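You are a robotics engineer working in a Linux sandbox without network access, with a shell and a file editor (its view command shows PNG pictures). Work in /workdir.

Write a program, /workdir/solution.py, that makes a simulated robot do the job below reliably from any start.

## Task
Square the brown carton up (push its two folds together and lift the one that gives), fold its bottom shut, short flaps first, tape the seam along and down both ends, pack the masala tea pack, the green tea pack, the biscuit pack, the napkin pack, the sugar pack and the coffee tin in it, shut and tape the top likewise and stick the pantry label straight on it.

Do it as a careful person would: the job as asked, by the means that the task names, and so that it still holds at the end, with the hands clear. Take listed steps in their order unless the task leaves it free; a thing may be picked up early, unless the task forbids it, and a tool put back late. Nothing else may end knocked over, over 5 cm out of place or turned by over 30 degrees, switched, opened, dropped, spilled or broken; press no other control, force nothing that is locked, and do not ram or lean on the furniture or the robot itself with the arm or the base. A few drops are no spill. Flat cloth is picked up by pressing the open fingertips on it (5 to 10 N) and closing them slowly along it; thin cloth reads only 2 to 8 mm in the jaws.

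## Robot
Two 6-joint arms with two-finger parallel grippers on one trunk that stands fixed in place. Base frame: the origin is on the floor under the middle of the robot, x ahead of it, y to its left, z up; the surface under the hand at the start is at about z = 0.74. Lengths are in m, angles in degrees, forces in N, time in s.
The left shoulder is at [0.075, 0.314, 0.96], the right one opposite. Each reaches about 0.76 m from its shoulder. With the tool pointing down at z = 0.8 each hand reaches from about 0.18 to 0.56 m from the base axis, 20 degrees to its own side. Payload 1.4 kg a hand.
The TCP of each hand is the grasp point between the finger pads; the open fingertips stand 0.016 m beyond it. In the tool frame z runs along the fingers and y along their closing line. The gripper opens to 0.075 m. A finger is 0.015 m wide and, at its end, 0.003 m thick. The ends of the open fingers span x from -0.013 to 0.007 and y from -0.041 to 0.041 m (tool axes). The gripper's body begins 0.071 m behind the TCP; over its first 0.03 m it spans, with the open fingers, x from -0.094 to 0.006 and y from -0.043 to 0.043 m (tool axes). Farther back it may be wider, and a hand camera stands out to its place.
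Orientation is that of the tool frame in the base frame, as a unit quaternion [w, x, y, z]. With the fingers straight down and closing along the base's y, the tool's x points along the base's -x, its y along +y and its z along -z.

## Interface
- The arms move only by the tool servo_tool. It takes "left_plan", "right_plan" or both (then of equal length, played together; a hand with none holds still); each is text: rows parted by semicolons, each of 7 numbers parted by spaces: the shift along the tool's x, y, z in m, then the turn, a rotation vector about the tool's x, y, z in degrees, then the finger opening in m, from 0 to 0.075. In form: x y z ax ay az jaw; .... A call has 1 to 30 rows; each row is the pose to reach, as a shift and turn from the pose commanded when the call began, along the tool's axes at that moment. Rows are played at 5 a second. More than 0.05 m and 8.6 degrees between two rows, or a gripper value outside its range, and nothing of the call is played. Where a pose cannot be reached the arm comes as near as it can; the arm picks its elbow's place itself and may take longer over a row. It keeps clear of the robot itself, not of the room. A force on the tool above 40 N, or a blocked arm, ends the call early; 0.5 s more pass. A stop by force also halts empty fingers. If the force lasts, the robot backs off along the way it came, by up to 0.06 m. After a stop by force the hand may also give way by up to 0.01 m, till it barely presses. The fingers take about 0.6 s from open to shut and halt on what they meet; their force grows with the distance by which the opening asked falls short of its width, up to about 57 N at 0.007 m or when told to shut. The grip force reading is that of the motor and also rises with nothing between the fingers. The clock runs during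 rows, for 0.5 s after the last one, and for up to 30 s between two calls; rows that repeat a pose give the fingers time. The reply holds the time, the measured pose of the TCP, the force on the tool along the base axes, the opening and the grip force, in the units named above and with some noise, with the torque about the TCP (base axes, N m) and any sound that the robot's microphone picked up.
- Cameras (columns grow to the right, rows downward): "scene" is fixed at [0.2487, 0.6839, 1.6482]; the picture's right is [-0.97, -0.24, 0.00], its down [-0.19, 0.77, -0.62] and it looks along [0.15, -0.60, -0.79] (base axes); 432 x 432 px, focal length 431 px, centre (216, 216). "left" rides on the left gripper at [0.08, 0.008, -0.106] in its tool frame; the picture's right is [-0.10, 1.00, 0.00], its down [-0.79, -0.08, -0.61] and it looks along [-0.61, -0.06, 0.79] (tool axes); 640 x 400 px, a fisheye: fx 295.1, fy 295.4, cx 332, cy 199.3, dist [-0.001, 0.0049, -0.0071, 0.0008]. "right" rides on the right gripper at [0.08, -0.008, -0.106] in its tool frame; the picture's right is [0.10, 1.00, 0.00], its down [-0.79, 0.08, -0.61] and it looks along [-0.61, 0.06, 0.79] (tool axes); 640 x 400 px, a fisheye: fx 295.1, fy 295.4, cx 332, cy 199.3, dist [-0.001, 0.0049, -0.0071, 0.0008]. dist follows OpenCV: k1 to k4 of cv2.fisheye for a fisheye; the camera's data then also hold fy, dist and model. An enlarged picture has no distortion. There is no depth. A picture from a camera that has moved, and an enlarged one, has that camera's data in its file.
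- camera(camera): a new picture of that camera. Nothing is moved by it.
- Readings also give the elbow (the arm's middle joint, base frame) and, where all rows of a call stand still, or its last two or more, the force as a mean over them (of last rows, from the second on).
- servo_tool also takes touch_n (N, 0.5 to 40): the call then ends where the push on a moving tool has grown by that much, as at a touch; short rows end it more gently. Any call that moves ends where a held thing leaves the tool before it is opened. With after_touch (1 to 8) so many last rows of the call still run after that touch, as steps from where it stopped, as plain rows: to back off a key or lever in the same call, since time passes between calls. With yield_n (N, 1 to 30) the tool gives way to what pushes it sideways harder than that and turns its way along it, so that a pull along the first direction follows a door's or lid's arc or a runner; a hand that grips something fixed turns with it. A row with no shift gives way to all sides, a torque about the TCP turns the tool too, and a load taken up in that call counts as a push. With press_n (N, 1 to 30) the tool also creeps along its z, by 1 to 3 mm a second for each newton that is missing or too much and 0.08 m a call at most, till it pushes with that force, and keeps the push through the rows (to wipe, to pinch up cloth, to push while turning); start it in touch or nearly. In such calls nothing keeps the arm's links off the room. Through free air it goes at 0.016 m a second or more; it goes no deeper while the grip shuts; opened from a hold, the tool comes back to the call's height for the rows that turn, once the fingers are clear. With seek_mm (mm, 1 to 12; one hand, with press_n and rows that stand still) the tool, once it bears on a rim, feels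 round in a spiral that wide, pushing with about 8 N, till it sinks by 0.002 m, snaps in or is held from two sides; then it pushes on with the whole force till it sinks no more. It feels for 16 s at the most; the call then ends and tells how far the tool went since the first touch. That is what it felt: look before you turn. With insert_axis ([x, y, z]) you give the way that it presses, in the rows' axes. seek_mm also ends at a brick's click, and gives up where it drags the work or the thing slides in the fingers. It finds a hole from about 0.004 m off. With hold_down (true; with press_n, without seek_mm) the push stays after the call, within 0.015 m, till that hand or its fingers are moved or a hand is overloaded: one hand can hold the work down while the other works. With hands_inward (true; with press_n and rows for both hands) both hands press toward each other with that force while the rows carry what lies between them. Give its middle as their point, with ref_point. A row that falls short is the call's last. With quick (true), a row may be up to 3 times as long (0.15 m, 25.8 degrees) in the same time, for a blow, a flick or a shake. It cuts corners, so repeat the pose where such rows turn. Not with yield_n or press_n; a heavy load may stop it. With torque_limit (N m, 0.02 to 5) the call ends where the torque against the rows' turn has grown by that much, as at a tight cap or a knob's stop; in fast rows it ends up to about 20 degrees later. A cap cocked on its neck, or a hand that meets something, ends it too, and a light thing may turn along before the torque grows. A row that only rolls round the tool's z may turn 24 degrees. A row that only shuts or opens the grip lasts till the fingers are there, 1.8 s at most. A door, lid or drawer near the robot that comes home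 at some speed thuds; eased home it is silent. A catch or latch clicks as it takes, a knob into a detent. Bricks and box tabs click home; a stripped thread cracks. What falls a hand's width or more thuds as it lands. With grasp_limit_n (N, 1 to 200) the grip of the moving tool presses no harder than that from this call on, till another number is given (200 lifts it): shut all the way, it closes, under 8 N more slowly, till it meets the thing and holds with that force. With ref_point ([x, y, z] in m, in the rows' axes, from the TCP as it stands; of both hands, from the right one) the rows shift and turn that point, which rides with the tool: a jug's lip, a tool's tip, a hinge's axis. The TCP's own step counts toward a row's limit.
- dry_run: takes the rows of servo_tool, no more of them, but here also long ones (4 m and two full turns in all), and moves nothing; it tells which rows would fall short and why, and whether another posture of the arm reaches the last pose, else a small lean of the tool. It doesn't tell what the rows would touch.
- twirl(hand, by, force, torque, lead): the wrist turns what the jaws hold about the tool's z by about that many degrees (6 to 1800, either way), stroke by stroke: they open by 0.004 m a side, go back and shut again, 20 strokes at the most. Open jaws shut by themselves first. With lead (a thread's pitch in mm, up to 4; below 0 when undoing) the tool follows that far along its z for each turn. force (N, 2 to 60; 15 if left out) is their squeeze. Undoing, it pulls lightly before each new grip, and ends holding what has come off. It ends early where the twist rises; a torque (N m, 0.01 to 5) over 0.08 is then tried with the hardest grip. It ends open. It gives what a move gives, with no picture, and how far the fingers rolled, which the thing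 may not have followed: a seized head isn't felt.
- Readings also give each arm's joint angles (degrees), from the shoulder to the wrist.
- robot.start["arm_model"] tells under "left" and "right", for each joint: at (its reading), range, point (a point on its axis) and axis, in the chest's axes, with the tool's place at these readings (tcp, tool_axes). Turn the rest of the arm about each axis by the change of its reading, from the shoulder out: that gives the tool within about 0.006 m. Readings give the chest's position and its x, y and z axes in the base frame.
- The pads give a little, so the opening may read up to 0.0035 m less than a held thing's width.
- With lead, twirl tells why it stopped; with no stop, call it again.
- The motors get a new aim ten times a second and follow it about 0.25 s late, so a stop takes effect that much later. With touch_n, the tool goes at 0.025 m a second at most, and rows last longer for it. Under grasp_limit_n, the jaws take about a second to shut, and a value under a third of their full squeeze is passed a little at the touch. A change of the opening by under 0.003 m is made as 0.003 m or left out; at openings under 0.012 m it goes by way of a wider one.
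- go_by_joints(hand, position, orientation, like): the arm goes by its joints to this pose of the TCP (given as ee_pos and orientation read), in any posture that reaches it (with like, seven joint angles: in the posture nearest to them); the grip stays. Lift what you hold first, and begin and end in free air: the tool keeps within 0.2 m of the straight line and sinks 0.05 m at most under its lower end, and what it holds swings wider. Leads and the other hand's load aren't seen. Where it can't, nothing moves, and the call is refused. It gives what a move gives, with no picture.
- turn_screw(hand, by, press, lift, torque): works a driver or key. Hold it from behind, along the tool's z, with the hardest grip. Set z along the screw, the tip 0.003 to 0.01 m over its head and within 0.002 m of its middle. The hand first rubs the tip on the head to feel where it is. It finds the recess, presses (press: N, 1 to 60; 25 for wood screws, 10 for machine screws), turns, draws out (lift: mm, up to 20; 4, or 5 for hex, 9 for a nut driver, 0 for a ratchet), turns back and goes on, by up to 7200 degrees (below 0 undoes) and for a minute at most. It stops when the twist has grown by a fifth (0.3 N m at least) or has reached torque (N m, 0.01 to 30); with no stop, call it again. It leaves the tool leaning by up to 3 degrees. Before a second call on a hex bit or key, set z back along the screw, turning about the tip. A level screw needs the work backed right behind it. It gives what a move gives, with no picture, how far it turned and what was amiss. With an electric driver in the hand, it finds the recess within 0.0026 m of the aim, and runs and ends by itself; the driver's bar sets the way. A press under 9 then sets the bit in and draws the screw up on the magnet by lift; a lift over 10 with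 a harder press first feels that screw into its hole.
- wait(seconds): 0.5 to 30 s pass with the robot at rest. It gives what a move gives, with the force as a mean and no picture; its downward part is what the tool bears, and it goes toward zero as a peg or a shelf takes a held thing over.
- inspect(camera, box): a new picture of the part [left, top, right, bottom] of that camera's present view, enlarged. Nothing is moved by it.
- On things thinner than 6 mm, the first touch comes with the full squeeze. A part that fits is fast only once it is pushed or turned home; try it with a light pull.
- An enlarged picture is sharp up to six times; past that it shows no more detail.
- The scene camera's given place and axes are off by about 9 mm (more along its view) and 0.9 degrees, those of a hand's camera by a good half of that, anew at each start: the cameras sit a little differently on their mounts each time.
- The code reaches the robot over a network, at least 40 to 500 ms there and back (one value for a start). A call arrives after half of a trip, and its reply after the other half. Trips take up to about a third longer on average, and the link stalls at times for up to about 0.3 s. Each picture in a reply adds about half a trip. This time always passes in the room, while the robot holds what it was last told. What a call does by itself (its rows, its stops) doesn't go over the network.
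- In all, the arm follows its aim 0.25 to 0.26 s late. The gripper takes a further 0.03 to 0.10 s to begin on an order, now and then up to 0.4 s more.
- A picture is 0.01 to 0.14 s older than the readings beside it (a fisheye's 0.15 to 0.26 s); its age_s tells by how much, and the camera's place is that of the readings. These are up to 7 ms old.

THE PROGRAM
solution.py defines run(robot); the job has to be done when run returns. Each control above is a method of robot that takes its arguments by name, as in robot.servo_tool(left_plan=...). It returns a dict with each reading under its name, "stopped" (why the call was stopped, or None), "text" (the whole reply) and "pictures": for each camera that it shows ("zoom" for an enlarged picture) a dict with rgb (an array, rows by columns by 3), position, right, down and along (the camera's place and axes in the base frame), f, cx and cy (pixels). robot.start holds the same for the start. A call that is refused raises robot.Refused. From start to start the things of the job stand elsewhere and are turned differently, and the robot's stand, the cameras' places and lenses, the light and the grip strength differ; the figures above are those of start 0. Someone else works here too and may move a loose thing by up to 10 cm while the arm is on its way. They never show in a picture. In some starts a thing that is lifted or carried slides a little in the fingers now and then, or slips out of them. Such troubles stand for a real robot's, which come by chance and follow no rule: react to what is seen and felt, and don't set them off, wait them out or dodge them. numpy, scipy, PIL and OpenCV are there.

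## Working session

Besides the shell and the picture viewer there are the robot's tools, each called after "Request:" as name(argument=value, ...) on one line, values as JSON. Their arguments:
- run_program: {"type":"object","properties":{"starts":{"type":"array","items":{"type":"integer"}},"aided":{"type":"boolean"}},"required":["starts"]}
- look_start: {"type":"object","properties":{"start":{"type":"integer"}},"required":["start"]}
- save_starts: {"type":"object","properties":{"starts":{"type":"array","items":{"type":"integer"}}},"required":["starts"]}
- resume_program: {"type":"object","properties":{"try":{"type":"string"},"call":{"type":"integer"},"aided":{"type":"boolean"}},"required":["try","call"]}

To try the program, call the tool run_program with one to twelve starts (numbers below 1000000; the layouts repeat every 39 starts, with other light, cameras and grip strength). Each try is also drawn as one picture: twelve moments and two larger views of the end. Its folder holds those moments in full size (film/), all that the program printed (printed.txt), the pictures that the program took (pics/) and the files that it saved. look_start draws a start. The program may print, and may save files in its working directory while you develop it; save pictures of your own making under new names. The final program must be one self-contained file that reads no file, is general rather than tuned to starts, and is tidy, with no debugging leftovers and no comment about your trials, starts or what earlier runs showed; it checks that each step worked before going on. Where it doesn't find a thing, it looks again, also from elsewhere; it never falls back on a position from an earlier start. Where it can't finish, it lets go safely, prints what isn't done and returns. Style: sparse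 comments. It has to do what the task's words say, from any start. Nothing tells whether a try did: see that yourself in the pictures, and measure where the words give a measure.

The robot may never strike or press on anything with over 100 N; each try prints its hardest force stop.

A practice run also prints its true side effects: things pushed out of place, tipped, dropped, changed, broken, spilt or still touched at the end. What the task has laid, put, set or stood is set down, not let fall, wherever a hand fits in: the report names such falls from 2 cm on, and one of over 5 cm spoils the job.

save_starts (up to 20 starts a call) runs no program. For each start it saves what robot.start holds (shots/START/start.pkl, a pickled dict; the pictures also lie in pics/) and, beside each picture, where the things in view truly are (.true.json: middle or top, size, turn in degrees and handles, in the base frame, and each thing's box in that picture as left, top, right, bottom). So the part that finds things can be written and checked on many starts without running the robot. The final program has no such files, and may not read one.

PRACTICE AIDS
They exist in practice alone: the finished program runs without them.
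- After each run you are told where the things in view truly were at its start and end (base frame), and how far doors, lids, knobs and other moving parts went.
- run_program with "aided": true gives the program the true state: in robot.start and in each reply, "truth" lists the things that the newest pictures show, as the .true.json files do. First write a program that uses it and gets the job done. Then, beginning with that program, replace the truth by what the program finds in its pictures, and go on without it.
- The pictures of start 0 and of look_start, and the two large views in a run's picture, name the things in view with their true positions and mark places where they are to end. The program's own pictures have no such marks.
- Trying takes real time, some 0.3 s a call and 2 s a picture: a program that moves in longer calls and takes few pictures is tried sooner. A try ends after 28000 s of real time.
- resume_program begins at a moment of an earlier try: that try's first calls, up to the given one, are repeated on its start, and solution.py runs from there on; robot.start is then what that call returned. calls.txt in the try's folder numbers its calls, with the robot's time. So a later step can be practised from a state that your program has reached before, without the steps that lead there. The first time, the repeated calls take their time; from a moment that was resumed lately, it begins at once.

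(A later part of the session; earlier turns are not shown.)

View /tmp/m.png

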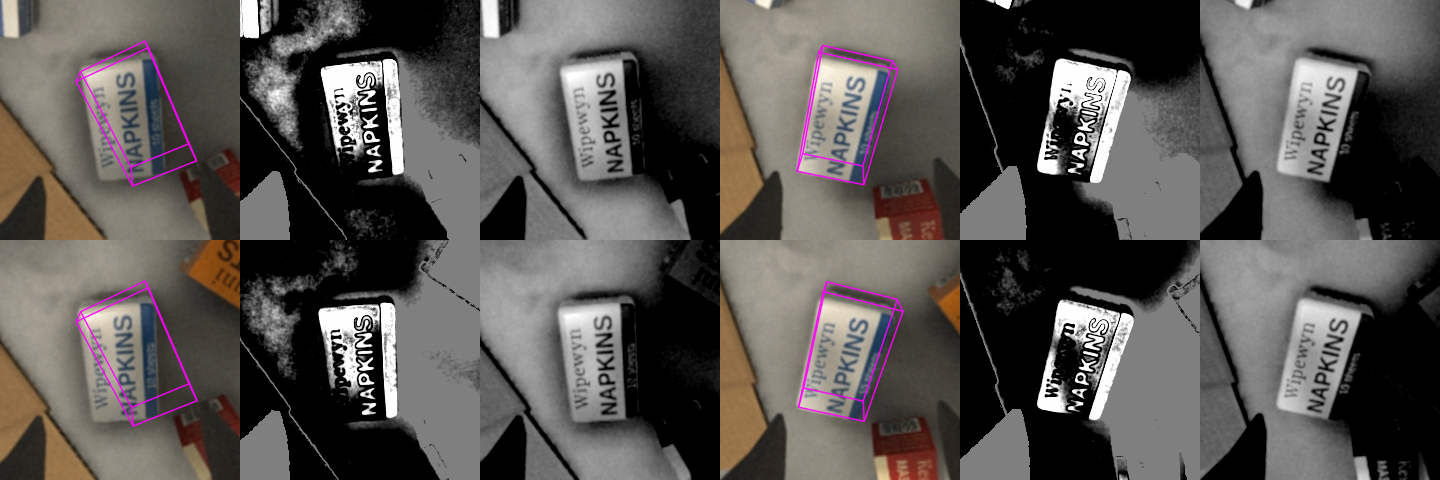

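```bash
cd /workdir; wc -l src/*.py; cat src/g_goods.py
```

```text
   245 src/a_base.py
    38 src/a_view.py
   241 src/b_motion.py
   148 src/c_calibrate.py
   277 src/d_vision.py
   102 src/e_carton.py
   181 src/f_scene.py
   348 src/g_goods.py
   147 src/h_square.py
   190 src/i_turn.py
   204 src/j_flaps.py
   420 src/k_tape.py
   130 src/l_pack.py
   119 src/m_label.py
    65 src/z_run.py
  2855 total


SOFT = 11
BERTH = (FRAME[1][0], FRAME[1][1] + 0.02)
TILTS = (0, 10, -10, 20, -20, 30, -30, 40)
AT_END = ((30, -0.021), (35, -0.016), (26, -0.024))
PACKING = {'masala tea pack': AT_END, 'green tea pack': AT_END, 'biscuit pack': AT_END,
           'napkin pack': ((-1, 0.026), (-4, 0.02)), 'sugar pack': ((-1, 0.011), (-4, 0.005)), TIN: ((-2, 0), (1, 0.004))}


def twins(name, pose):
    """The poses in which a good looks the same."""
    return [pose @ Pose(0 * Z, rot(Z, a)) for a in range(0, 360, 30 if name == TIN else 180)]


def grip_on(name, tilt, offset=0.0, lean=0):
    """The hand's pose in a good's frame."""
    height, R = GOODS[name][1][2], rot(X, lean) @ leaned(0, tilt)
    return Pose(vec(offset, 0, height / 2 - min(0.021, height - 0.01)) - R @ TIP, R)


def opening(name, slack):
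    return min(OPEN, GOODS[name][1][1] + 2 * slack)


def hold_at(rig, hand, name, pose, grip, boxes):
    """The hand's pose with this grip on a good that stands at this pose, or None if it doesn't fit there or has missed twice."""
    for twin in twins(name, pose):
        at = twin @ grip
        if all(rig.clearance(hand, at.shifted(up * Z), boxes + [BERTH], opening(name, 0.008)) > 0.007 for up in (0.06, 0)):
            if sum(np.linalg.norm(at.p - miss.p) < 0.025 and angle(at.R, miss.R) < 15 for miss in rig.misses[hand]) < 2:
                return at
    return None


def ways_to_take(rig, hand, name, pose, boxes, leans=(0, 12, -12)):
    for lean, tilt in itertools.product(leans, TILTS):
        if hold_at(rig, hand, name, pose, grip_on(name, tilt, 0, lean), boxes):
            yield tilt, 0.0, lean


def look_down(rig, hand, at, tilt, boxes):
    """A pose over this tilted one from which the camera sees a good's top."""
    poses = (Pose(at.p + 0.08 * Z, at.R @ rot(Y, max(tilt - less, 0))) for less in (5, 15, 25))
    return next((p for p in poses if rig.clearance(hand, p, boxes, OPEN) > 0.02), at.shifted(0.06 * Z))


def see_good(rig, scene, name, hand):
    """Looks at a good from where the hand is. True if it is about where it was thought to be."""
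    old = scene.goods[name]
    others = [(pose, GOODS[n][1] / 2) for n, pose in scene.goods.items() if n != name]
    pose, quality = find_good(Sight(rig, [rig.look(hand)]), name, others, old)
    just_found, scene.found = scene.found is old, None
    if quality < 0.65:  # it is gone, or it lies in the hand's shadow
        if not just_found:
            find_again(rig, scene, name)
        return just_found
    scene.goods[name] = Pose(pose.p, old.R if name == TIN else pose.R)
    return np.linalg.norm(pose.p - old.p) < 0.025 and (name == TIN or abs(wrap(yaw_of(pose) - yaw_of(old), 180)) < 25)


def topple(rig, scene, name, pose):
    """Pushes over a good that has come to stand on its end. False if there is no room for that."""
    size, boxes = np.roll(GOODS[name][1], -1), scene.boxes(name)
    top, itself = pose.p + size[2] / 2 * Z, [(pose, size / 2)]
    for choosy, turn, hand in itertools.product((True, False), (90, -90, 0, 180), HANDS):
        way = rot(Z, turn) @ pose.R[:, 0]
        fallen = flat((*(pose.p + 0.075 * way)[:2], yaw_of(pose) + turn), TABLE + size[1] / 2)
        room = gap(np.c_[fallen.p + np.outer((-0.03, 0, 0.025), way), np.full(3, 0.02)], boxes)
        if room > 0 and scene.inland(fallen.p) > 0.02 and (not choosy or handy(rig, name, fallen, boxes)):
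            points = [top - 0.048 * way - 0.028 * Z, top - 0.022 * way - 0.022 * Z, top + 0.035 * way + 0.002 * Z]
            R = fingertip_on(rig, hand, points, boxes)
            if R is not None and rig.clearance(hand, against(points[0], Z, R), itself) > 0.006:
                rest(rig, scene, HANDS[hand == 'left'])
                rig.travel(hand, against(points[0] + 0.04 * Z, Z, R), boxes + itself, jaw=0.0)
                rig.move(**{hand: against(points[0], Z, R)}, speed=0.08)
                rig.move(**{hand: [against(p, Z, R) for p in (*points[1:], points[2] + 0.04 * Z)]}, speed=0.2)
                return True
    return False


def look_for(rig, scene, name):
    """Searches the table for a good, sees that it lies flat and notes where it is. False if it isn't there."""
    for postures in ((1, 2, 4, 6), (0, 3, 5, 6)) * 2:
        sight = look_round(rig, scene, postures)
        sight.blank(scene.carton.outline() if scene.carton else [])
        pose, quality = find_good(sight, name, scene.boxes(name, 'carton'))
        upright, better = find_good(sight, name, scene.boxes(name, 'carton'), on_end=name != TIN); print('look_for',name,quality,better)
        if better > max(quality + 0.02, 0.6) and topple(rig, scene, name, upright):
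            continue
        if quality > 0.55:
            scene.goods[name] = scene.found = pose.shifted(SHEET_TOP * Z * scene.on_sheet(pose.p))
            return True
    return False


def find_again(rig, scene, name):
    if not look_for(rig, scene, name):
        raise Failed(f'the {name} was lost')


def undisturbed(rig, scene):
    """Looks whether the loose things still stand where they did, and notes where not."""
    sight, same = look_round(rig, scene), True
    for name, old in scene.goods.items():
        pose, quality = find_good(sight, name, scene.boxes(name), old)
        if quality > 0.7 and np.linalg.norm(pose.p - old.p) > 0.015:
            scene.goods[name], same = pose, False
    pose, quality = find_gun(sight, scene.boxes('gun'))
    if quality > 0.6 and np.linalg.norm(pose.p - scene.gun.p) > 0.02:
        scene.gun = pose
    return same


def pick(rig, scene, name, hand, way):
    """Takes a good and lifts it a little. Returns the grip, or None if the good has moved or was missed."""
    boxes, size = scene.boxes(name), GOODS[name][1]
    at = hold_at(rig, hand, name, scene.goods[name], grip_on(name, *way), boxes)
    rest(rig, scene, HANDS[hand == 'left'])
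    rig.travel(hand, look_down(rig, hand, at, way[0], boxes), scene.boxes(), jaw=OPEN)
    if not see_good(rig, scene, name, hand):
        return None
    at = min((twin @ grip_on(name, *way) for twin in twins(name, scene.goods[name])), key=lambda p: angle(p.R, at.R))
    if rig.arm[hand].margin(at, at.shifted(0.06 * Z)) < 3:
        return None
    jaw = next((j for j in (opening(name, 0.014), opening(name, 0.011)) if rig.clearance(hand, at, boxes, j) > 0.007), opening(name, 0.008))
    rig.move(**{hand: [at.shifted(0.06 * Z), (at.shifted(0.035 * Z), jaw)]}, speed=0.1)
    trim = rig.settle(hand, at.shifted(0.035 * Z), within=0.003)
    rig.move(**{hand: at.shifted(trim)}, speed=0.06)
    if not rig.ended and rig.pose(hand).p[2] < at.p[2] + 0.009:
        rig.settle(hand, at, within=0.003)
        rig.move(**{hand: [0.0] * 6}, grasp_limit_n=SOFT)
        if size[2] - 0.007 < rig.width(hand) < size[1] + 0.008:
            grip = (at @ grip_on(name, *way).inv()).inv() @ Pose(rig.pose(hand).p, at.R)
            grip = Pose(grip.p * (1, 0, 1), grip_on(name, way[0]).R) if not way[2] else grip_on(name, *way[:2])
            rig.move(**{hand: rig.cmd[hand].shifted(0.06 * Z)}, speed=0.08)
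            if holding(rig, hand, name):
                rig.load[hand] = np.c_[grip.inv() @ (CORNERS * (size / 2 - 0.006)), np.full(8, 0.006)]
                return grip
    rig.misses[hand].append(at)
    rig.move(**{hand: [jaw, jaw, at.shifted(0.07 * Z)]}, speed=0.1)
    return None


def holding(rig, hand, name):
    return rig.width(hand) > GOODS[name][1][2] - 0.01


def let_go(rig, hand, jaw):
    rig.load[hand] = None
    rig.move(**{hand: [jaw] * 4})


def put(rig, scene, name, hand, grip, goal):
    """Carries a good to a pose on the table and sets it down, or else back where it was."""
    boxes = scene.boxes(name)
    for goal in (goal, scene.goods[name]):
        at = hold_at(rig, hand, name, goal, grip, boxes) or max((twin @ grip for twin in twins(name, goal)), key=lambda p: rig.clearance(hand, p, boxes))
        rig.travel(hand, at.shifted(0.06 * Z), boxes, speed=0.15)
        if holding(rig, hand, name):
            rig.move(**{hand: at.shifted(0.015 * Z)}, speed=0.08)
            rig.move(**{hand: at.shifted(rig.settle(hand, at.shifted(0.015 * Z), within=0.003) - 0.003 * Z)}, speed=0.04)
        if not holding(rig, hand, name):
            let_go(rig, hand, opening(name, 0.008))
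            return find_again(rig, scene, name)
        if rig.pose(hand).p[2] < at.p[2] + 0.015:
            let_go(rig, hand, opening(name, 0.008))
            rig.move(**{hand: at.shifted(0.06 * Z)}, speed=0.1)
            scene.goods[name] = goal
            return
        rig.misses[hand] += [at, at]
        rig.move(**{hand: at.shifted(0.07 * Z)}, speed=0.08)
    raise Failed(f'the {name} could not be set down')


def carry(rig, scene, name, hand, way, goal):
    if grip := pick(rig, scene, name, hand, way):
        put(rig, scene, name, hand, grip, goal)


def free_spots(scene, name, zones, spacing):
    """Poses on the table, clear of these zones and with room for the fingers, the nearest first."""
    size, here = GOODS[name][1], scene.goods[name].p
    spaces = [cv2.distanceTransform(free.astype(np.uint8), cv2.DIST_L2, 5) * 0.005 - size[1] / 2 - margin for free, margin in (
        (outside(scene.boxes(name)), spacing), (outside(zones) & (scene.inland(TABLETOP) > 0.006), 0.004))]
    space, spots = np.minimum(*spaces), []
    for yaw in (0,) if name == TIN else range(0, 180, 30):
        i, j = np.round((size[0] - size[1] + 0.01) / 0.01 * vec(cosd(yaw), sind(yaw))).astype(int)
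        free = np.minimum.reduce([np.roll(space, (s * i, s * j), (0, 1)) for s in (-1, 0, 1)])[::2, ::2] > 0
        spots += [flat((*p[:2], yaw), TABLE + size[2] / 2) for p in TABLETOP[::2, ::2][free] if p[1] > 0 and math.hypot(p[0] - 0.06, p[1] - 0.3) < 0.57]
    return sorted(spots, key=lambda s: np.linalg.norm(s.p - here))


def handy(rig, name, pose, boxes):
    return next(ways_to_take(rig, 'left', name, pose, boxes, (0,)), None) is not None


def packing_way(rig, name, pose, boxes):
    """A grip on a good that stands here with which the left hand also fits into the carton."""
    return next(((*way, 0) for way in PACKING[name] if hold_at(rig, 'left', name, pose, grip_on(name, *way), boxes)), None)


def plan_carry(rig, scene, name, spots, hands=HANDS):
    """The hand, its way of gripping and the goal with which a good gets to the first spot that will do."""
    boxes = scene.boxes(name)
    ways = [(hand, way) for hand in hands for way in itertools.islice(ways_to_take(rig, hand, name, scene.goods[name], boxes), 4)]
    for spot in spots if ways else ():
        for hand, way in ways:
            if hold_at(rig, hand, name, spot, grip_on(name, way[0]), boxes):
                return hand, way, spot
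    return None


def plan_unblocking(rig, scene, name, zones):
    """A move that takes a close neighbour of a good farther off."""
    def off(pose):
        return np.linalg.norm(pose.p - scene.goods[name].p)

    for other in sorted((n for n, p in scene.goods.items() if n != name and off(p) < 0.11), key=lambda n: off(scene.goods[n])):
        if plan := plan_carry(rig, scene, other, (s for s in free_spots(scene, other, zones, 0.016) if off(s) > 0.15), ['left']):
            return other, *plan
    return None


def fingertip_on(rig, hand, points, boxes):
    """The hand's axes for pressing its shut fingertips down on all of these points."""
    for tilt, roll in itertools.product((20, 30, 40, 50, 57, 64, 10, -15, -30), (0, 60, -60, 90, -90, 30, -30)):
        R = leaned(heading(rig.arm[hand], points[0]), tilt, roll)
        if all(rig.clearance(hand, against(p, Z, R), boxes, tips=False) > 0.008 for p in (points[0] + 0.035 * Z, points[0], points[-1])):
            return R
    return None


def pressed_along(rig, hand, path, press, pull):
    """Commands under which the fingertips press down and then pull along a path."""
    way = unit(path[-1].p - path[0].p)
    return [rig.arm[hand].braced(p, [(p @ TIP, press * Z - (k > 0) * pull * way)]) for k, p in enumerate(path)]


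def plan_drag(rig, scene, name):
    """The hand, its axes and the goal with which a good is drawn to where it is easier to take."""
    start, boxes, size = scene.goods[name], scene.boxes(name), GOODS[name][1]
    outline = np.c_[CORNERS * (size / 2 - 0.012) * (1, 1, 0), np.full(8, 0.012)]
    outline = np.vstack([outline[::2], outline[::2] * (0, 1, 1, 1)])

    def room(pose):
        return gap(np.c_[pose @ outline[:, :3] - (size[2] / 2 - 0.003) * Z, outline[:, 3]], boxes)

    options = []
    for hand, heading in itertools.product(HANDS, range(0, 360, 15)):
        for far in np.arange(0.015, 0.25, 0.015):
            goal = start.shifted(far * rot(Z, heading) @ X)
            if room(goal) < min(0.008, room(start)) or scene.inland(goal.p) < min(0.05, scene.inland(start.p)):
                break
            reach = np.linalg.norm((goal.p - rig.arm[hand].base)[:2])
            if far > 0.025:
                options.append((max(reach, 0.47) + 0.15 * far + 0.02 * (hand == 'right') + max(0.03 - room(goal), 0), hand, goal))
    options.sort(key=lambda o: o[0])
    for sure in (True, False):
        for _, hand, goal in options[:150]:
            if not sure or next(ways_to_take(rig, hand, name, goal, boxes), None):
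                R = fingertip_on(rig, hand, [p @ (size[2] / 2 * Z) for p in (start, goal)], boxes)
                if R is not None:
                    return hand, R, goal
    return None


def draw_along(rig, hand, point, R, way, press, pull):
    """Presses the shut fingertips on a point and draws it along. Returns how far they went."""
    above, went = against(point + 0.012 * Z - 0.005 * unit(way), Z, R), 0 * Z
    rig.move(**{hand: [0.0, 0.0, above]}, speed=0.08)
    rig.settle(hand, above, within=0.003)
    if rig.touch(hand, -Z, 0.035):
        at = rig.pose(hand)
        rig.move(**{hand: pressed_along(rig, hand, [at.shifted(t * way) for t in np.linspace(0, 1, 6)], press, pull)}, speed=0.05)
        went = (rig.pose(hand).p - at.p) * (1, 1, 0)
    rig.move(**{hand: [rig.pose(hand), (rig.pose(hand).shifted(0.05 * Z), OPEN)]}, speed=0.08)
    return went


def drag(rig, scene, name, hand, R, goal):
    top = GOODS[name][1][2] / 2 * Z
    rest(rig, scene, HANDS[hand == 'left'])
    rig.travel(hand, against(scene.goods[name].p + top + 0.03 * Z, Z, R), scene.boxes(), jaw=OPEN)
    if see_good(rig, scene, name, hand):
        start = scene.goods[name]
        scene.goods[name] = start.shifted(draw_along(rig, hand, start.p + top, R, goal.p - start.p, 4, 1.5))
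        see_good(rig, scene, name, hand)


def in_zones(name, pose, zones):
    return not outside(zones)[~outside([(pose, GOODS[name][1] / 2 - 0.009)])].all()


def parking(rig, scene, name, zones, later, spacings=(0.03, 0.016), sure=False):
    """The free spots from which the left hand can take a good while the boxes in later stand on the table."""
    boxes = scene.boxes(name, 'carton') + later
    return (s for spacing in spacings for s in free_spots(scene, name, zones, spacing) if s.p[1] > 0.21 and not sure or handy(rig, name, s, boxes))


def plan_making_way(rig, scene, name, zones, later):
    """A move of another good that leaves a spot free for this one."""
    def frees(other, spot):
        trial = copy.copy(scene)
        trial.goods = scene.goods | {other: spot}
        return any(parking(rig, trial, name, zones, later, (0.02,), True))

    for other in sorted(set(scene.goods) - {name}, key=lambda n: GOODS[n][1][0] + GOODS[n][1][1] / 10):
        spots = free_spots(scene, other, zones, 0.016)
        spots = [s for s in spots[::-1 - len(spots) // 60] if s.p[1] > 0.21 or handy(rig, other, s, scene.boxes(other, 'carton') + later)]
        if plan := plan_carry(rig, scene, other, (s for s in spots if frees(other, s)), ['left']):
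            return other, *plan
    return None


def plan_clearing(rig, scene, name, zones, later):
    """The next move that brings a good nearer to a free spot: what is carried, the hand, its way of gripping and the goal."""
    plan = plan_carry(rig, scene, name, parking(rig, scene, name, zones, later), ['left'])
    if not plan and not any(parking(rig, scene, name, zones, later, sure=True)):
        if move := plan_making_way(rig, scene, name, zones, later):
            return move
        plan = plan_carry(rig, scene, name, parking(rig, scene, name, zones, later, (0.005,), True), ['left'])
    if not plan and scene.goods[name].p[1] < 0.05 and not any(scene.on_sheet(p.p) for p in scene.goods.values()):
        z = TABLE + SHEET_TOP + GOODS[name][1][2] / 2
        spots = [flat((x, y, yaw), z) for x in (0.32, 0.35, 0.38, 0.29, 0.41, 0.44) for y in (0, -0.04) for yaw in (90, 60, 120, 0, 30, 150)]
        plan = plan_carry(rig, scene, name, (s for s in spots if scene.on_sheet(s.p, 0.05) and handy(rig, name, s, scene.boxes(name))), ['right'])
    return plan and (name, *plan)


def clear(rig, scene, zones, later, urgent=None):
    """Moves the goods out of the zones, to where they can be taken while the boxes in later stand on the table."""
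    for _ in range(24):
        if urgent:
            todo = [n for n, p in scene.goods.items() if in_zones(n, p, urgent)]
        else:
            todo = [n for n, p in scene.goods.items()
                    if in_zones(n, p, zones) or p.p[1] < 0.2 and not handy(rig, n, p, scene.boxes(n, 'carton') + later)]
        if not todo:
            return
        todo.sort(key=lambda n: (not scene.on_sheet(scene.goods[n].p), -scene.goods[n].p[1]))
        if move := next(filter(None, (plan_clearing(rig, scene, name, zones, later) for name in todo)), None):
            carry(rig, scene, *move)
        else:
            name, plan = next(((n, plan) for n in todo if (plan := plan_drag(rig, scene, n))), (None, None))
            if plan is None:
                break
            drag(rig, scene, name, *plan)
    raise Failed('no room could be made for the carton')
```

```bash
cd /workdir; cat src/d_vision.py; cat /tmp/t.py
```

```text
# Colours are (log red/green, log blue/green) against the table's grey: two ends of a range and its width.
TINTS = {'grey': ((0.03, -0.04), (-0.04, 0.06), 0.07), 'card': ((0.2, -0.27), (0.32, -0.47), 0.08),
         'red': ((0.35, -0.14), (1.3, -0.12), 0.17), 'green': ((-0.2, -0.25), (-0.7, -0.55), 0.11),
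         'orange': ((0.42, -0.58), (0.58, -1.2), 0.09), 'yellow': ((0.18, -0.62), (0.26, -1.4), 0.08),
         'blue': ((-0.16, 0.22), (-0.6, 0.55), 0.1)}
CORNERS = np.array(list(itertools.product((-1, 1), repeat=3)), float)
TABLETOP = np.stack(np.meshgrid(np.arange(0.14, 0.92, 0.005), np.arange(-0.76, 0.56, 0.005), [0.0], indexing='ij'), -1)[:, :, 0]


def table_colour(views):
    """The median colour of the bare table in these pictures."""
    points = TABLETOP[24:100:2, 50:230:2] + TABLE * Z
    colours = np.vstack([v.sample(points)[v.sample(points, v.free.astype(np.uint8)) > 0] for v in views]).astype(float)
    return np.median(colours[np.ptp(colours, axis=1) < 0.3 * colours.max(1)], axis=0)


class Patch(View):
    """Part of a hand's picture, sorted by colour: round a point without distortion, or on given points."""

    def __init__(self, view, grey, centre=None, radius=None, size=128, points=None):
        if points is None:
            d = centre - view.pose.p
            R, spread = frame(d, x=view.pose.R[:, 0]), min(radius / math.sqrt(max(d @ d - radius ** 2, 1e-6)), 2.0)
            super().__init__(dict(rgb=view.rgb, position=view.pose.p, along=R[:, 2], right=R[:, 0], f=size / 2 / spread, cx=size / 2, cy=size / 2))
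            points = view.pose.p + self.rays(np.stack(np.indices((size, size))[::-1], -1))
        self.rgb = view.sample(points, cv2.GaussianBlur(view.rgb, (0, 0), 0.6))
        self.free = view.sample(points, view.free.astype(np.float32)) > 0.99
        logs = np.log((self.rgb + 6.0) / (grey + 6.0))
        self.tint = logs[..., ::2] - logs[..., 1:2]
        self.light = logs[..., 1]
        self.dark = np.clip((-0.75 - logs.max(2)) / 0.2 + 0.5, 0, 1)
        plain = self.free & (self.like('grey') > 0.5) & (self.dark < 0.5)
        self.light = self.light - (np.clip(np.median(self.light[plain]), -0.3, 0.2) if plain.sum() > 200 else 0)
        self.white = np.clip((self.light - 0.13) / 0.14, 0, 1) * (np.linalg.norm(self.tint, axis=2) < 0.3)
        self.cream = self.white * np.clip((self.tint[..., 0] - self.tint[..., 1] - 0.035) / 0.03, 0, 1) * np.clip((0.42 - self.light) / 0.1, 0, 1)
        self.table = self.like('grey') * (1 - self.white) * np.clip((self.light + 0.6) / 0.3, 0, 1)

    def like(self, *names):
        """For each pixel, from 0 to 1, whether it has one of these colours."""
        total = 0
        for name in names:
            a, b, width = map(np.array, TINTS[name])
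            t = np.clip((self.tint - a) @ (b - a) / ((b - a) @ (b - a)), 0, 1)
            total = np.maximum(total, np.clip(1.5 - np.linalg.norm(self.tint - a - t[..., None] * (b - a), axis=2) / width, 0, 1))
        return total

    def cover(self, parts, screen=None):
        """The pixels of these convex parts, but for those behind a flat screen that faces the camera."""
        mask = np.zeros(self.free.shape, np.uint8)
        hides = screen is not None and cross(screen[1] - screen[0], screen[2] - screen[0]) @ (self.pose.p - screen[0]) > 0
        for part, value in [(part, 1) for part in parts] + [(screen, 0)] * int(hides):
            cv2.fillConvexPoly(mask, cv2.convexHull(np.clip(self.project(part) * 16, -1e5, 1e5).astype(np.int32)), value, shift=4)
        return mask


def climb(score, x, step, finest=0.05):
    """Pattern search for the highest score."""
    x, step, best, size = np.array(x, float), np.array(step, float), score(x), 1.0
    random = np.random.default_rng(0)
    while size > finest:
        before = best
        for d in np.vstack([np.eye(len(x)), random.normal(size=(len(x), len(x))) * 0.6]) * step * size:
            for sign in (1, -1):
                moved = False
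                while (s := score(x + sign * d)) > best:
                    x, best, moved = x + sign * d, s, True
                if moved:
                    break
        size *= 0.5 if best <= before + 1e-4 * abs(before) else 0.9
    return x, best


class Fit:
    """Moves a shape of convex parts till it covers the most evidence (+1 for the thing, -1 against it, 0 unknown).
    With a doubt, only the first part minds evidence against it that is stronger than that."""

    def __init__(self, patches, evidence, shape, starts, step, prior=None, doubt=None, screen=lambda x: None):
        maps = [(evidence(p) * p.free).astype(np.float32) for p in patches]
        area = sum(p.cover(shape(starts[0])).sum() for p in patches) + 1.0
        layers = [(p, m, None) for p, m in zip(patches, maps)]
        if doubt:
            layers = [layer for p, m, _ in layers for layer in ((p, np.maximum(m, -doubt), None), (p, np.minimum(m + doubt, 0), 1))]

        def score(x):
            parts = shape(x)
            return sum(np.vdot(p.cover(parts[:n], screen(x)), m) for p, m, n in layers) / area - (prior(x) if prior else 0)

        def mean(pairs):
            return sum(np.vdot(c, m) for c, m in pairs) / (sum(np.vdot(c, np.abs(m)) for c, m in pairs) + 30)

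        starts = sorted(starts, key=score, reverse=True)[:3]
        rough = max((climb(score, x, step, 0.4) for x in starts), key=lambda r: r[1])[0]
        self.x = climb(score, rough, np.array(step) / 2, 0.07)[0]
        parts, hidden = shape(self.x), screen(self.x)
        rings = [cv2.dilate(c, np.ones((9, 9), np.uint8)) - cv2.dilate(c, np.ones((3, 3), np.uint8)) for c in (p.cover(parts, hidden) for p in patches)]
        self.inside = mean([(p.cover(parts[:n], hidden), m) for p, m, n in layers])
        self.quality = (self.inside - mean(list(zip(rings, maps)))) / 2


def flat(x, z):
    return Pose([x[0], x[1], z], rot(Z, x[2]))


def yaw_of(pose):
    return math.degrees(math.atan2(pose.R[1, 0], pose.R[0, 0]))


def box_of(pose, part):
    return pose @ Pose((part.max(0) + part.min(0)) / 2), np.ptp(part, axis=0) / 2


def drum(radius, low, high, centre=(0, 0)):
    return np.array([(centre[0] + radius * cosd(a), centre[1] + radius * sind(a), z) for a in range(0, 360, 20) for z in (low, high)])


def block(low, high):
    return (vec(*low) + high) / 2 + CORNERS * (vec(*high) - low) / 2


class Sight:
    """A set of pictures in which things are looked for."""

    def __init__(self, rig, views):
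        self.views, self.grey = views, rig.grey
        self.levels = {}

    def blank(self, parts):
        """Leaves out of the pictures what these convex shapes hide."""
        for view, part in itertools.product(self.views, parts):
            hull = cv2.convexHull(view.project(np.linspace(part[:, None], part[None], 5).reshape(-1, 3)).astype(np.int32))
            view.free = cv2.fillConvexPoly(view.free.astype(np.uint8), hull, 0) > 0

    def worth(self, view, points):
        d = view.pose.p - points
        far = np.linalg.norm(d, axis=-1)
        return view.sample(points, view.free.astype(np.float32)) * np.clip(d[..., 2] / far, 0.05, 1) / np.maximum(far, 0.25)

    def patches(self, centre, radius, size=128, most=4):
        points = centre + 0.5 * radius * CORNERS[None] * (1, 1, 0.3)
        worth = [(w > 0).mean() ** 2 * w.mean() for w in (self.worth(v, points) for v in self.views)]
        chosen = [self.views[k] for k in np.argsort(worth)[::-1][:most] if worth[k] >= 0.2 * max(worth)]
        return [Patch(v, self.grey[v.hand], centre, radius, size) for v in chosen]

    def plan(self, z, measure):
        """A map of the table at this height with the mean, over the pictures, of what the measure gives."""
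        if z not in self.levels:
            points = TABLETOP + z * Z
            self.levels[z] = [(Patch(v, self.grey[v.hand], points=points), self.worth(v, points) ** 2) for v in self.views]
        return sum(measure(p) * w for p, w in self.levels[z]) / (sum(w for _, w in self.levels[z]) + 0.3)


def peaks(plan, width, count=3, least=0.3):
    """The places of the strongest blobs of about this size."""
    plan = cv2.GaussianBlur(plan, (0, 0), width / 0.005) - 0.8 * cv2.GaussianBlur(plan, (0, 0), 2.5 * width / 0.005)
    found = []
    for _ in range(count):
        at = TABLETOP.reshape(-1, 3)[plan.argmax()]
        if found and plan.max() < least * found[0][1]:
            break
        found.append((at[:2], plan.max()))
        plan = plan * (np.linalg.norm(TABLETOP - at, axis=2) > 3 * width)
    return [at for at, _ in found]


def outside(boxes, margin=0.0):
    """The cells of the table's map that lie under none of these boxes."""
    taken = np.zeros(TABLETOP.shape[:2], np.uint8)
    for pose, half in boxes:
        cells = (pose @ (CORNERS * (half + margin)) - TABLETOP[0, 0])[:, 1::-1] / 0.005
        cv2.fillConvexPoly(taken, cv2.convexHull(np.round(cells * 8).astype(np.int32)), 1, shift=3)
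    return taken == 0


def search(sight, evidence, shape, places, yaws, z, radius, size=128, step=0.01, doubt=None, screen=None, spread=(0,)):
    """The best fit of a shape that rests on the table, from any of these places and turns."""
    fits = [Fit(sight.patches(vec(*at[:2], z), radius, size), evidence, lambda x: [flat(x, z) @ part for part in shape],
                [vec(*at[:2], 0) + x for x in itertools.product(spread, spread, yaws)], (step, step, 10), None, doubt,
                lambda x: None if screen is None else flat(x, z) @ screen) for at in places]
    best = max(fits, key=lambda f: f.quality)
    return flat(best.x, z), best.quality


TIN = 'coffee tin'
GOODS = {'masala tea pack': ('red', vec(0.085, 0.046, 0.040)), 'green tea pack': ('green', vec(0.085, 0.046, 0.040)),
         'biscuit pack': ('orange', vec(0.090, 0.040, 0.030)), TIN: ('yellow', vec(0.050, 0.050, 0.041)),
         'sugar pack': ('blue', vec(0.062, 0.042, 0.034)), 'napkin pack': ('blue', vec(0.088, 0.050, 0.026))}
LABEL_HEIGHT, ROLLER = 0.815, vec(0.1045, -0.058, 0)
GUN = [drum(0.053, -0.024, 0.024), block((-0.19, -0.039, -0.015), (-0.062, -0.015, 0.015))]
GUN_HEAD = block((0.04, -0.072, -0.029), (0.118, 0, 0.027))
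GUN_PLATE = np.array([(*p, -0.027) for p in ((-0.076, -0.042), (-0.076, 0.017), (0.026, 0.019), (0.104, -0.047), (0.098, -0.059))])
GUN_TAPE = [GUN[0], drum(0.012, -0.024, 0.024, ROLLER), np.array([(*p, z) for p in ((0.047, 0.025), (0.094, -0.064)) for z in (-0.024, 0.024)])]
# The gun rests on its side plate, on its face, on roll and handle, or on roller and handle.
GUN_RESTS = [np.eye(3), rot(X, 180), rot(Y, -20.7) @ rot(X, -90), rot(Y, -6) @ rot(X, 90)]
SHEET_TOP = 0.011
SHEET = [block((-0.1355, -0.2965, 0), (0.1355, 0.1265, SHEET_TOP))]
LABEL, FEEDER = block((-0.057, -0.038, 0), (0.057, 0.038, 0)), block((-0.034, -0.059, -0.075), (0.086, 0.059, 0))


def find_good(sight, name, taken=(), near=None, on_end=False):
    """A good on the table or, if its last pose is given, near that and at that height."""
    colour, size = GOODS[name][0], np.roll(GOODS[name][1], -on_end)
    pale = name not in (TIN, 'biscuit pack')
    z = TABLE + size[2] / 2 if near is None else near.p[2]
    body = drum(size[0] / 2, -size[2] / 2, size[2] / 2) if name == TIN else CORNERS * size / 2

    def evidence(p):
        own = np.maximum(p.like(colour), pale * (p.white - p.cream))
        return cv2.morphologyEx(own - p.table - p.cream - p.like('card') * (0.3 if colour == 'red' else 1), cv2.MORPH_CLOSE, np.ones((5, 5)))

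    def fit(at, yaws=range(0, 180, 20), detail=(0.085, 96, 0.008)):
        pose, quality = search(sight, evidence, [body[1::2], body], [at], yaws, z, *detail, 0.1)
        if colour == 'blue':
            white = sum(np.vdot(p.cover([pose @ body[1::2]]) * p.free, p.white - p.like('blue')) for p in sight.patches(pose.p, 0.085, 64))
            quality *= 1 if (white > 0) == (name == 'napkin pack') else 0.75
        return pose, quality

    if near is not None and (found := fit(near.p, yaw_of(near) + vec(-30, -15, 0, 15, 30), (0.08, 128, 0.006)))[1] > 0.78:
        return found
    plan = sight.plan(round(z, 2) + 0.01, lambda p: p.like(colour)) * outside(taken, 0.008)
    if name == 'napkin pack':
        plan = sight.plan(round(z, 2) + 0.01, lambda p: p.white - p.cream) * np.minimum(cv2.GaussianBlur(plan, (0, 0), 4), 0.05) * outside(taken, 0.015)
    plan = plan * (1 if near is None else np.linalg.norm(TABLETOP[..., :2] - near.p[:2], axis=2) < 0.15)
    for places in (peaks(plan, 0.015), peaks(plan, 0.015, 8, 0.1)):
        found = max(map(fit, places), key=lambda f: f[1])
        if found[1] > 0.6:
            break
    return found


def gun_colours(p):
    return p.like('red', 'orange') - p.table - 0.4 * p.like('card')


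def grounded(place, R):
    """The gun with these axes, touching the table, with its roll over this place."""
    return Pose([*place[:2], TABLE - (np.vstack(GUN + [GUN_HEAD]) @ R[2]).min()], R)


def find_gun(sight, taken=(), near=None, fallen=False):
    def fit(R, shape, places, yaws, *detail, **more):
        pose, quality = search(sight, gun_colours, [part @ R.T for part in shape], places, yaws, grounded(0 * Z, R).p[2], *detail, screen=GUN_PLATE @ R.T, **more)
        return Pose(pose.p, pose.R @ R), quality

    if near is not None:
        return fit(rot(Z, -yaw_of(near)) @ near.R, GUN, [near.p], yaw_of(near) + vec(-20, -10, 0, 10, 20), 0.2, 256, 0.008)
    red, orange = (sight.plan(TABLE + 0.05, lambda p: p.like(colour)) for colour in ('red', 'orange'))
    free = outside(taken) * (TABLETOP[..., 1] < -0.1)
    if fallen:
        places = peaks((orange + 0.5 * red) * free, 0.035, 3, 0.4)
        return max((fit(R, GUN + GUN_TAPE[1:], places, range(0, 360, 15), 0.22, 192, spread=0.02 * np.arange(-2, 3)) for R in GUN_RESTS), key=lambda f: f[1])
    return fit(GUN_RESTS[0], GUN, peaks(red * cv2.GaussianBlur(orange, (0, 0), 7) * free, 0.025, 2), range(0, 360, 10), 0.22, 192)


def find_edge(sight):
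    """The x of the table's near edge, where the picture turns lighter all along a line."""
    def step(p):
        return np.clip((np.roll(p.light, -2, 0) - np.roll(p.light, 2, 0)) / 0.15, 0, 1) * np.roll(p.like('grey'), -2, 0)

    rise = sight.plan(TABLE, step)[2:38, 60:230].mean(1)
    return TABLETOP[2 + rise.argmax(), 0, 0]


def find_sheet(sight, near=None):
    centre = peaks(sight.plan(TABLE + 0.005, lambda p: p.like('card')), 0.08, 1)[0] if near is None else near @ (-0.085 * Y)
    yaws = range(-80, 91, 10) if near is None else yaw_of(near) + vec(-20, -10, 0, 10, 20)
    pose, quality = search(sight, lambda p: 2 * p.like('card') - 1 + p.dark, [SHEET[0] + 0.085 * Y], [centre], yaws, TABLE, 0.3, 256)
    return pose @ Pose(0.085 * Y), quality


def find_label(sight, near=None):
    if near is None:
        dark = cv2.GaussianBlur(sight.plan(LABEL_HEIGHT, lambda p: p.dark), (0, 0), 9)
        plan = sight.plan(LABEL_HEIGHT, lambda p: p.white) * dark * (TABLETOP[..., 0] > 0.4) * (TABLETOP[..., 1] < 0)
    places = peaks(plan, 0.025, 2) if near is None else [near]
    return search(sight, lambda p: 2 * np.clip(p.light / 0.3 + 0.5, 0, 1) - 1, [LABEL], places, range(-80, 91, 10), LABEL_HEIGHT, 0.085, 128, 0.008)
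exec(open('/workdir/tools/lib.py').read())
run='123_start432'; R=f'/workdir/runs/{run}/'
g,S=rig_at(run,'stock')
C=[l.split() for l in open(R+'calls.txt')]
cams=[c for c in C if c[-1] in('camera','inspect')]
P=sorted(glob.glob(R+'pics/*.png'),key=lambda f:int(os.path.basename(f).split('_')[0])); P=[p for p in P if not os.path.basename(p).startswith('000')]
pic={int(c[0]):p for c,p in zip(cams,P)}
ims=[]; n='napkin pack'
for c in (140,145,229,235):
    v=hand_view(g,pic[c]); s=Sight(g,[v]); pose,q=find_good(s,n,[],S.goods[n]); print(c,pose,yaw_of(pose),q,S.goods[n],yaw_of(S.goods[n]))
    p=s.patches(S.goods[n].p,.08,240)[0]; im=np.ascontiguousarray(p.rgb.astype(np.uint8)); boxlines(im,p,pose,GOODS[n][1]/2)
    own=np.maximum(p.like('blue'),p.white-p.cream); e=(own-p.table-p.cream-p.like('card'))*p.free
    ims+=[im,np.dstack([127+127*np.clip(e,-1,1)]*3),np.dstack([np.clip(127+200*p.light,0,255)]*3)]
save(grid(ims,6))
```

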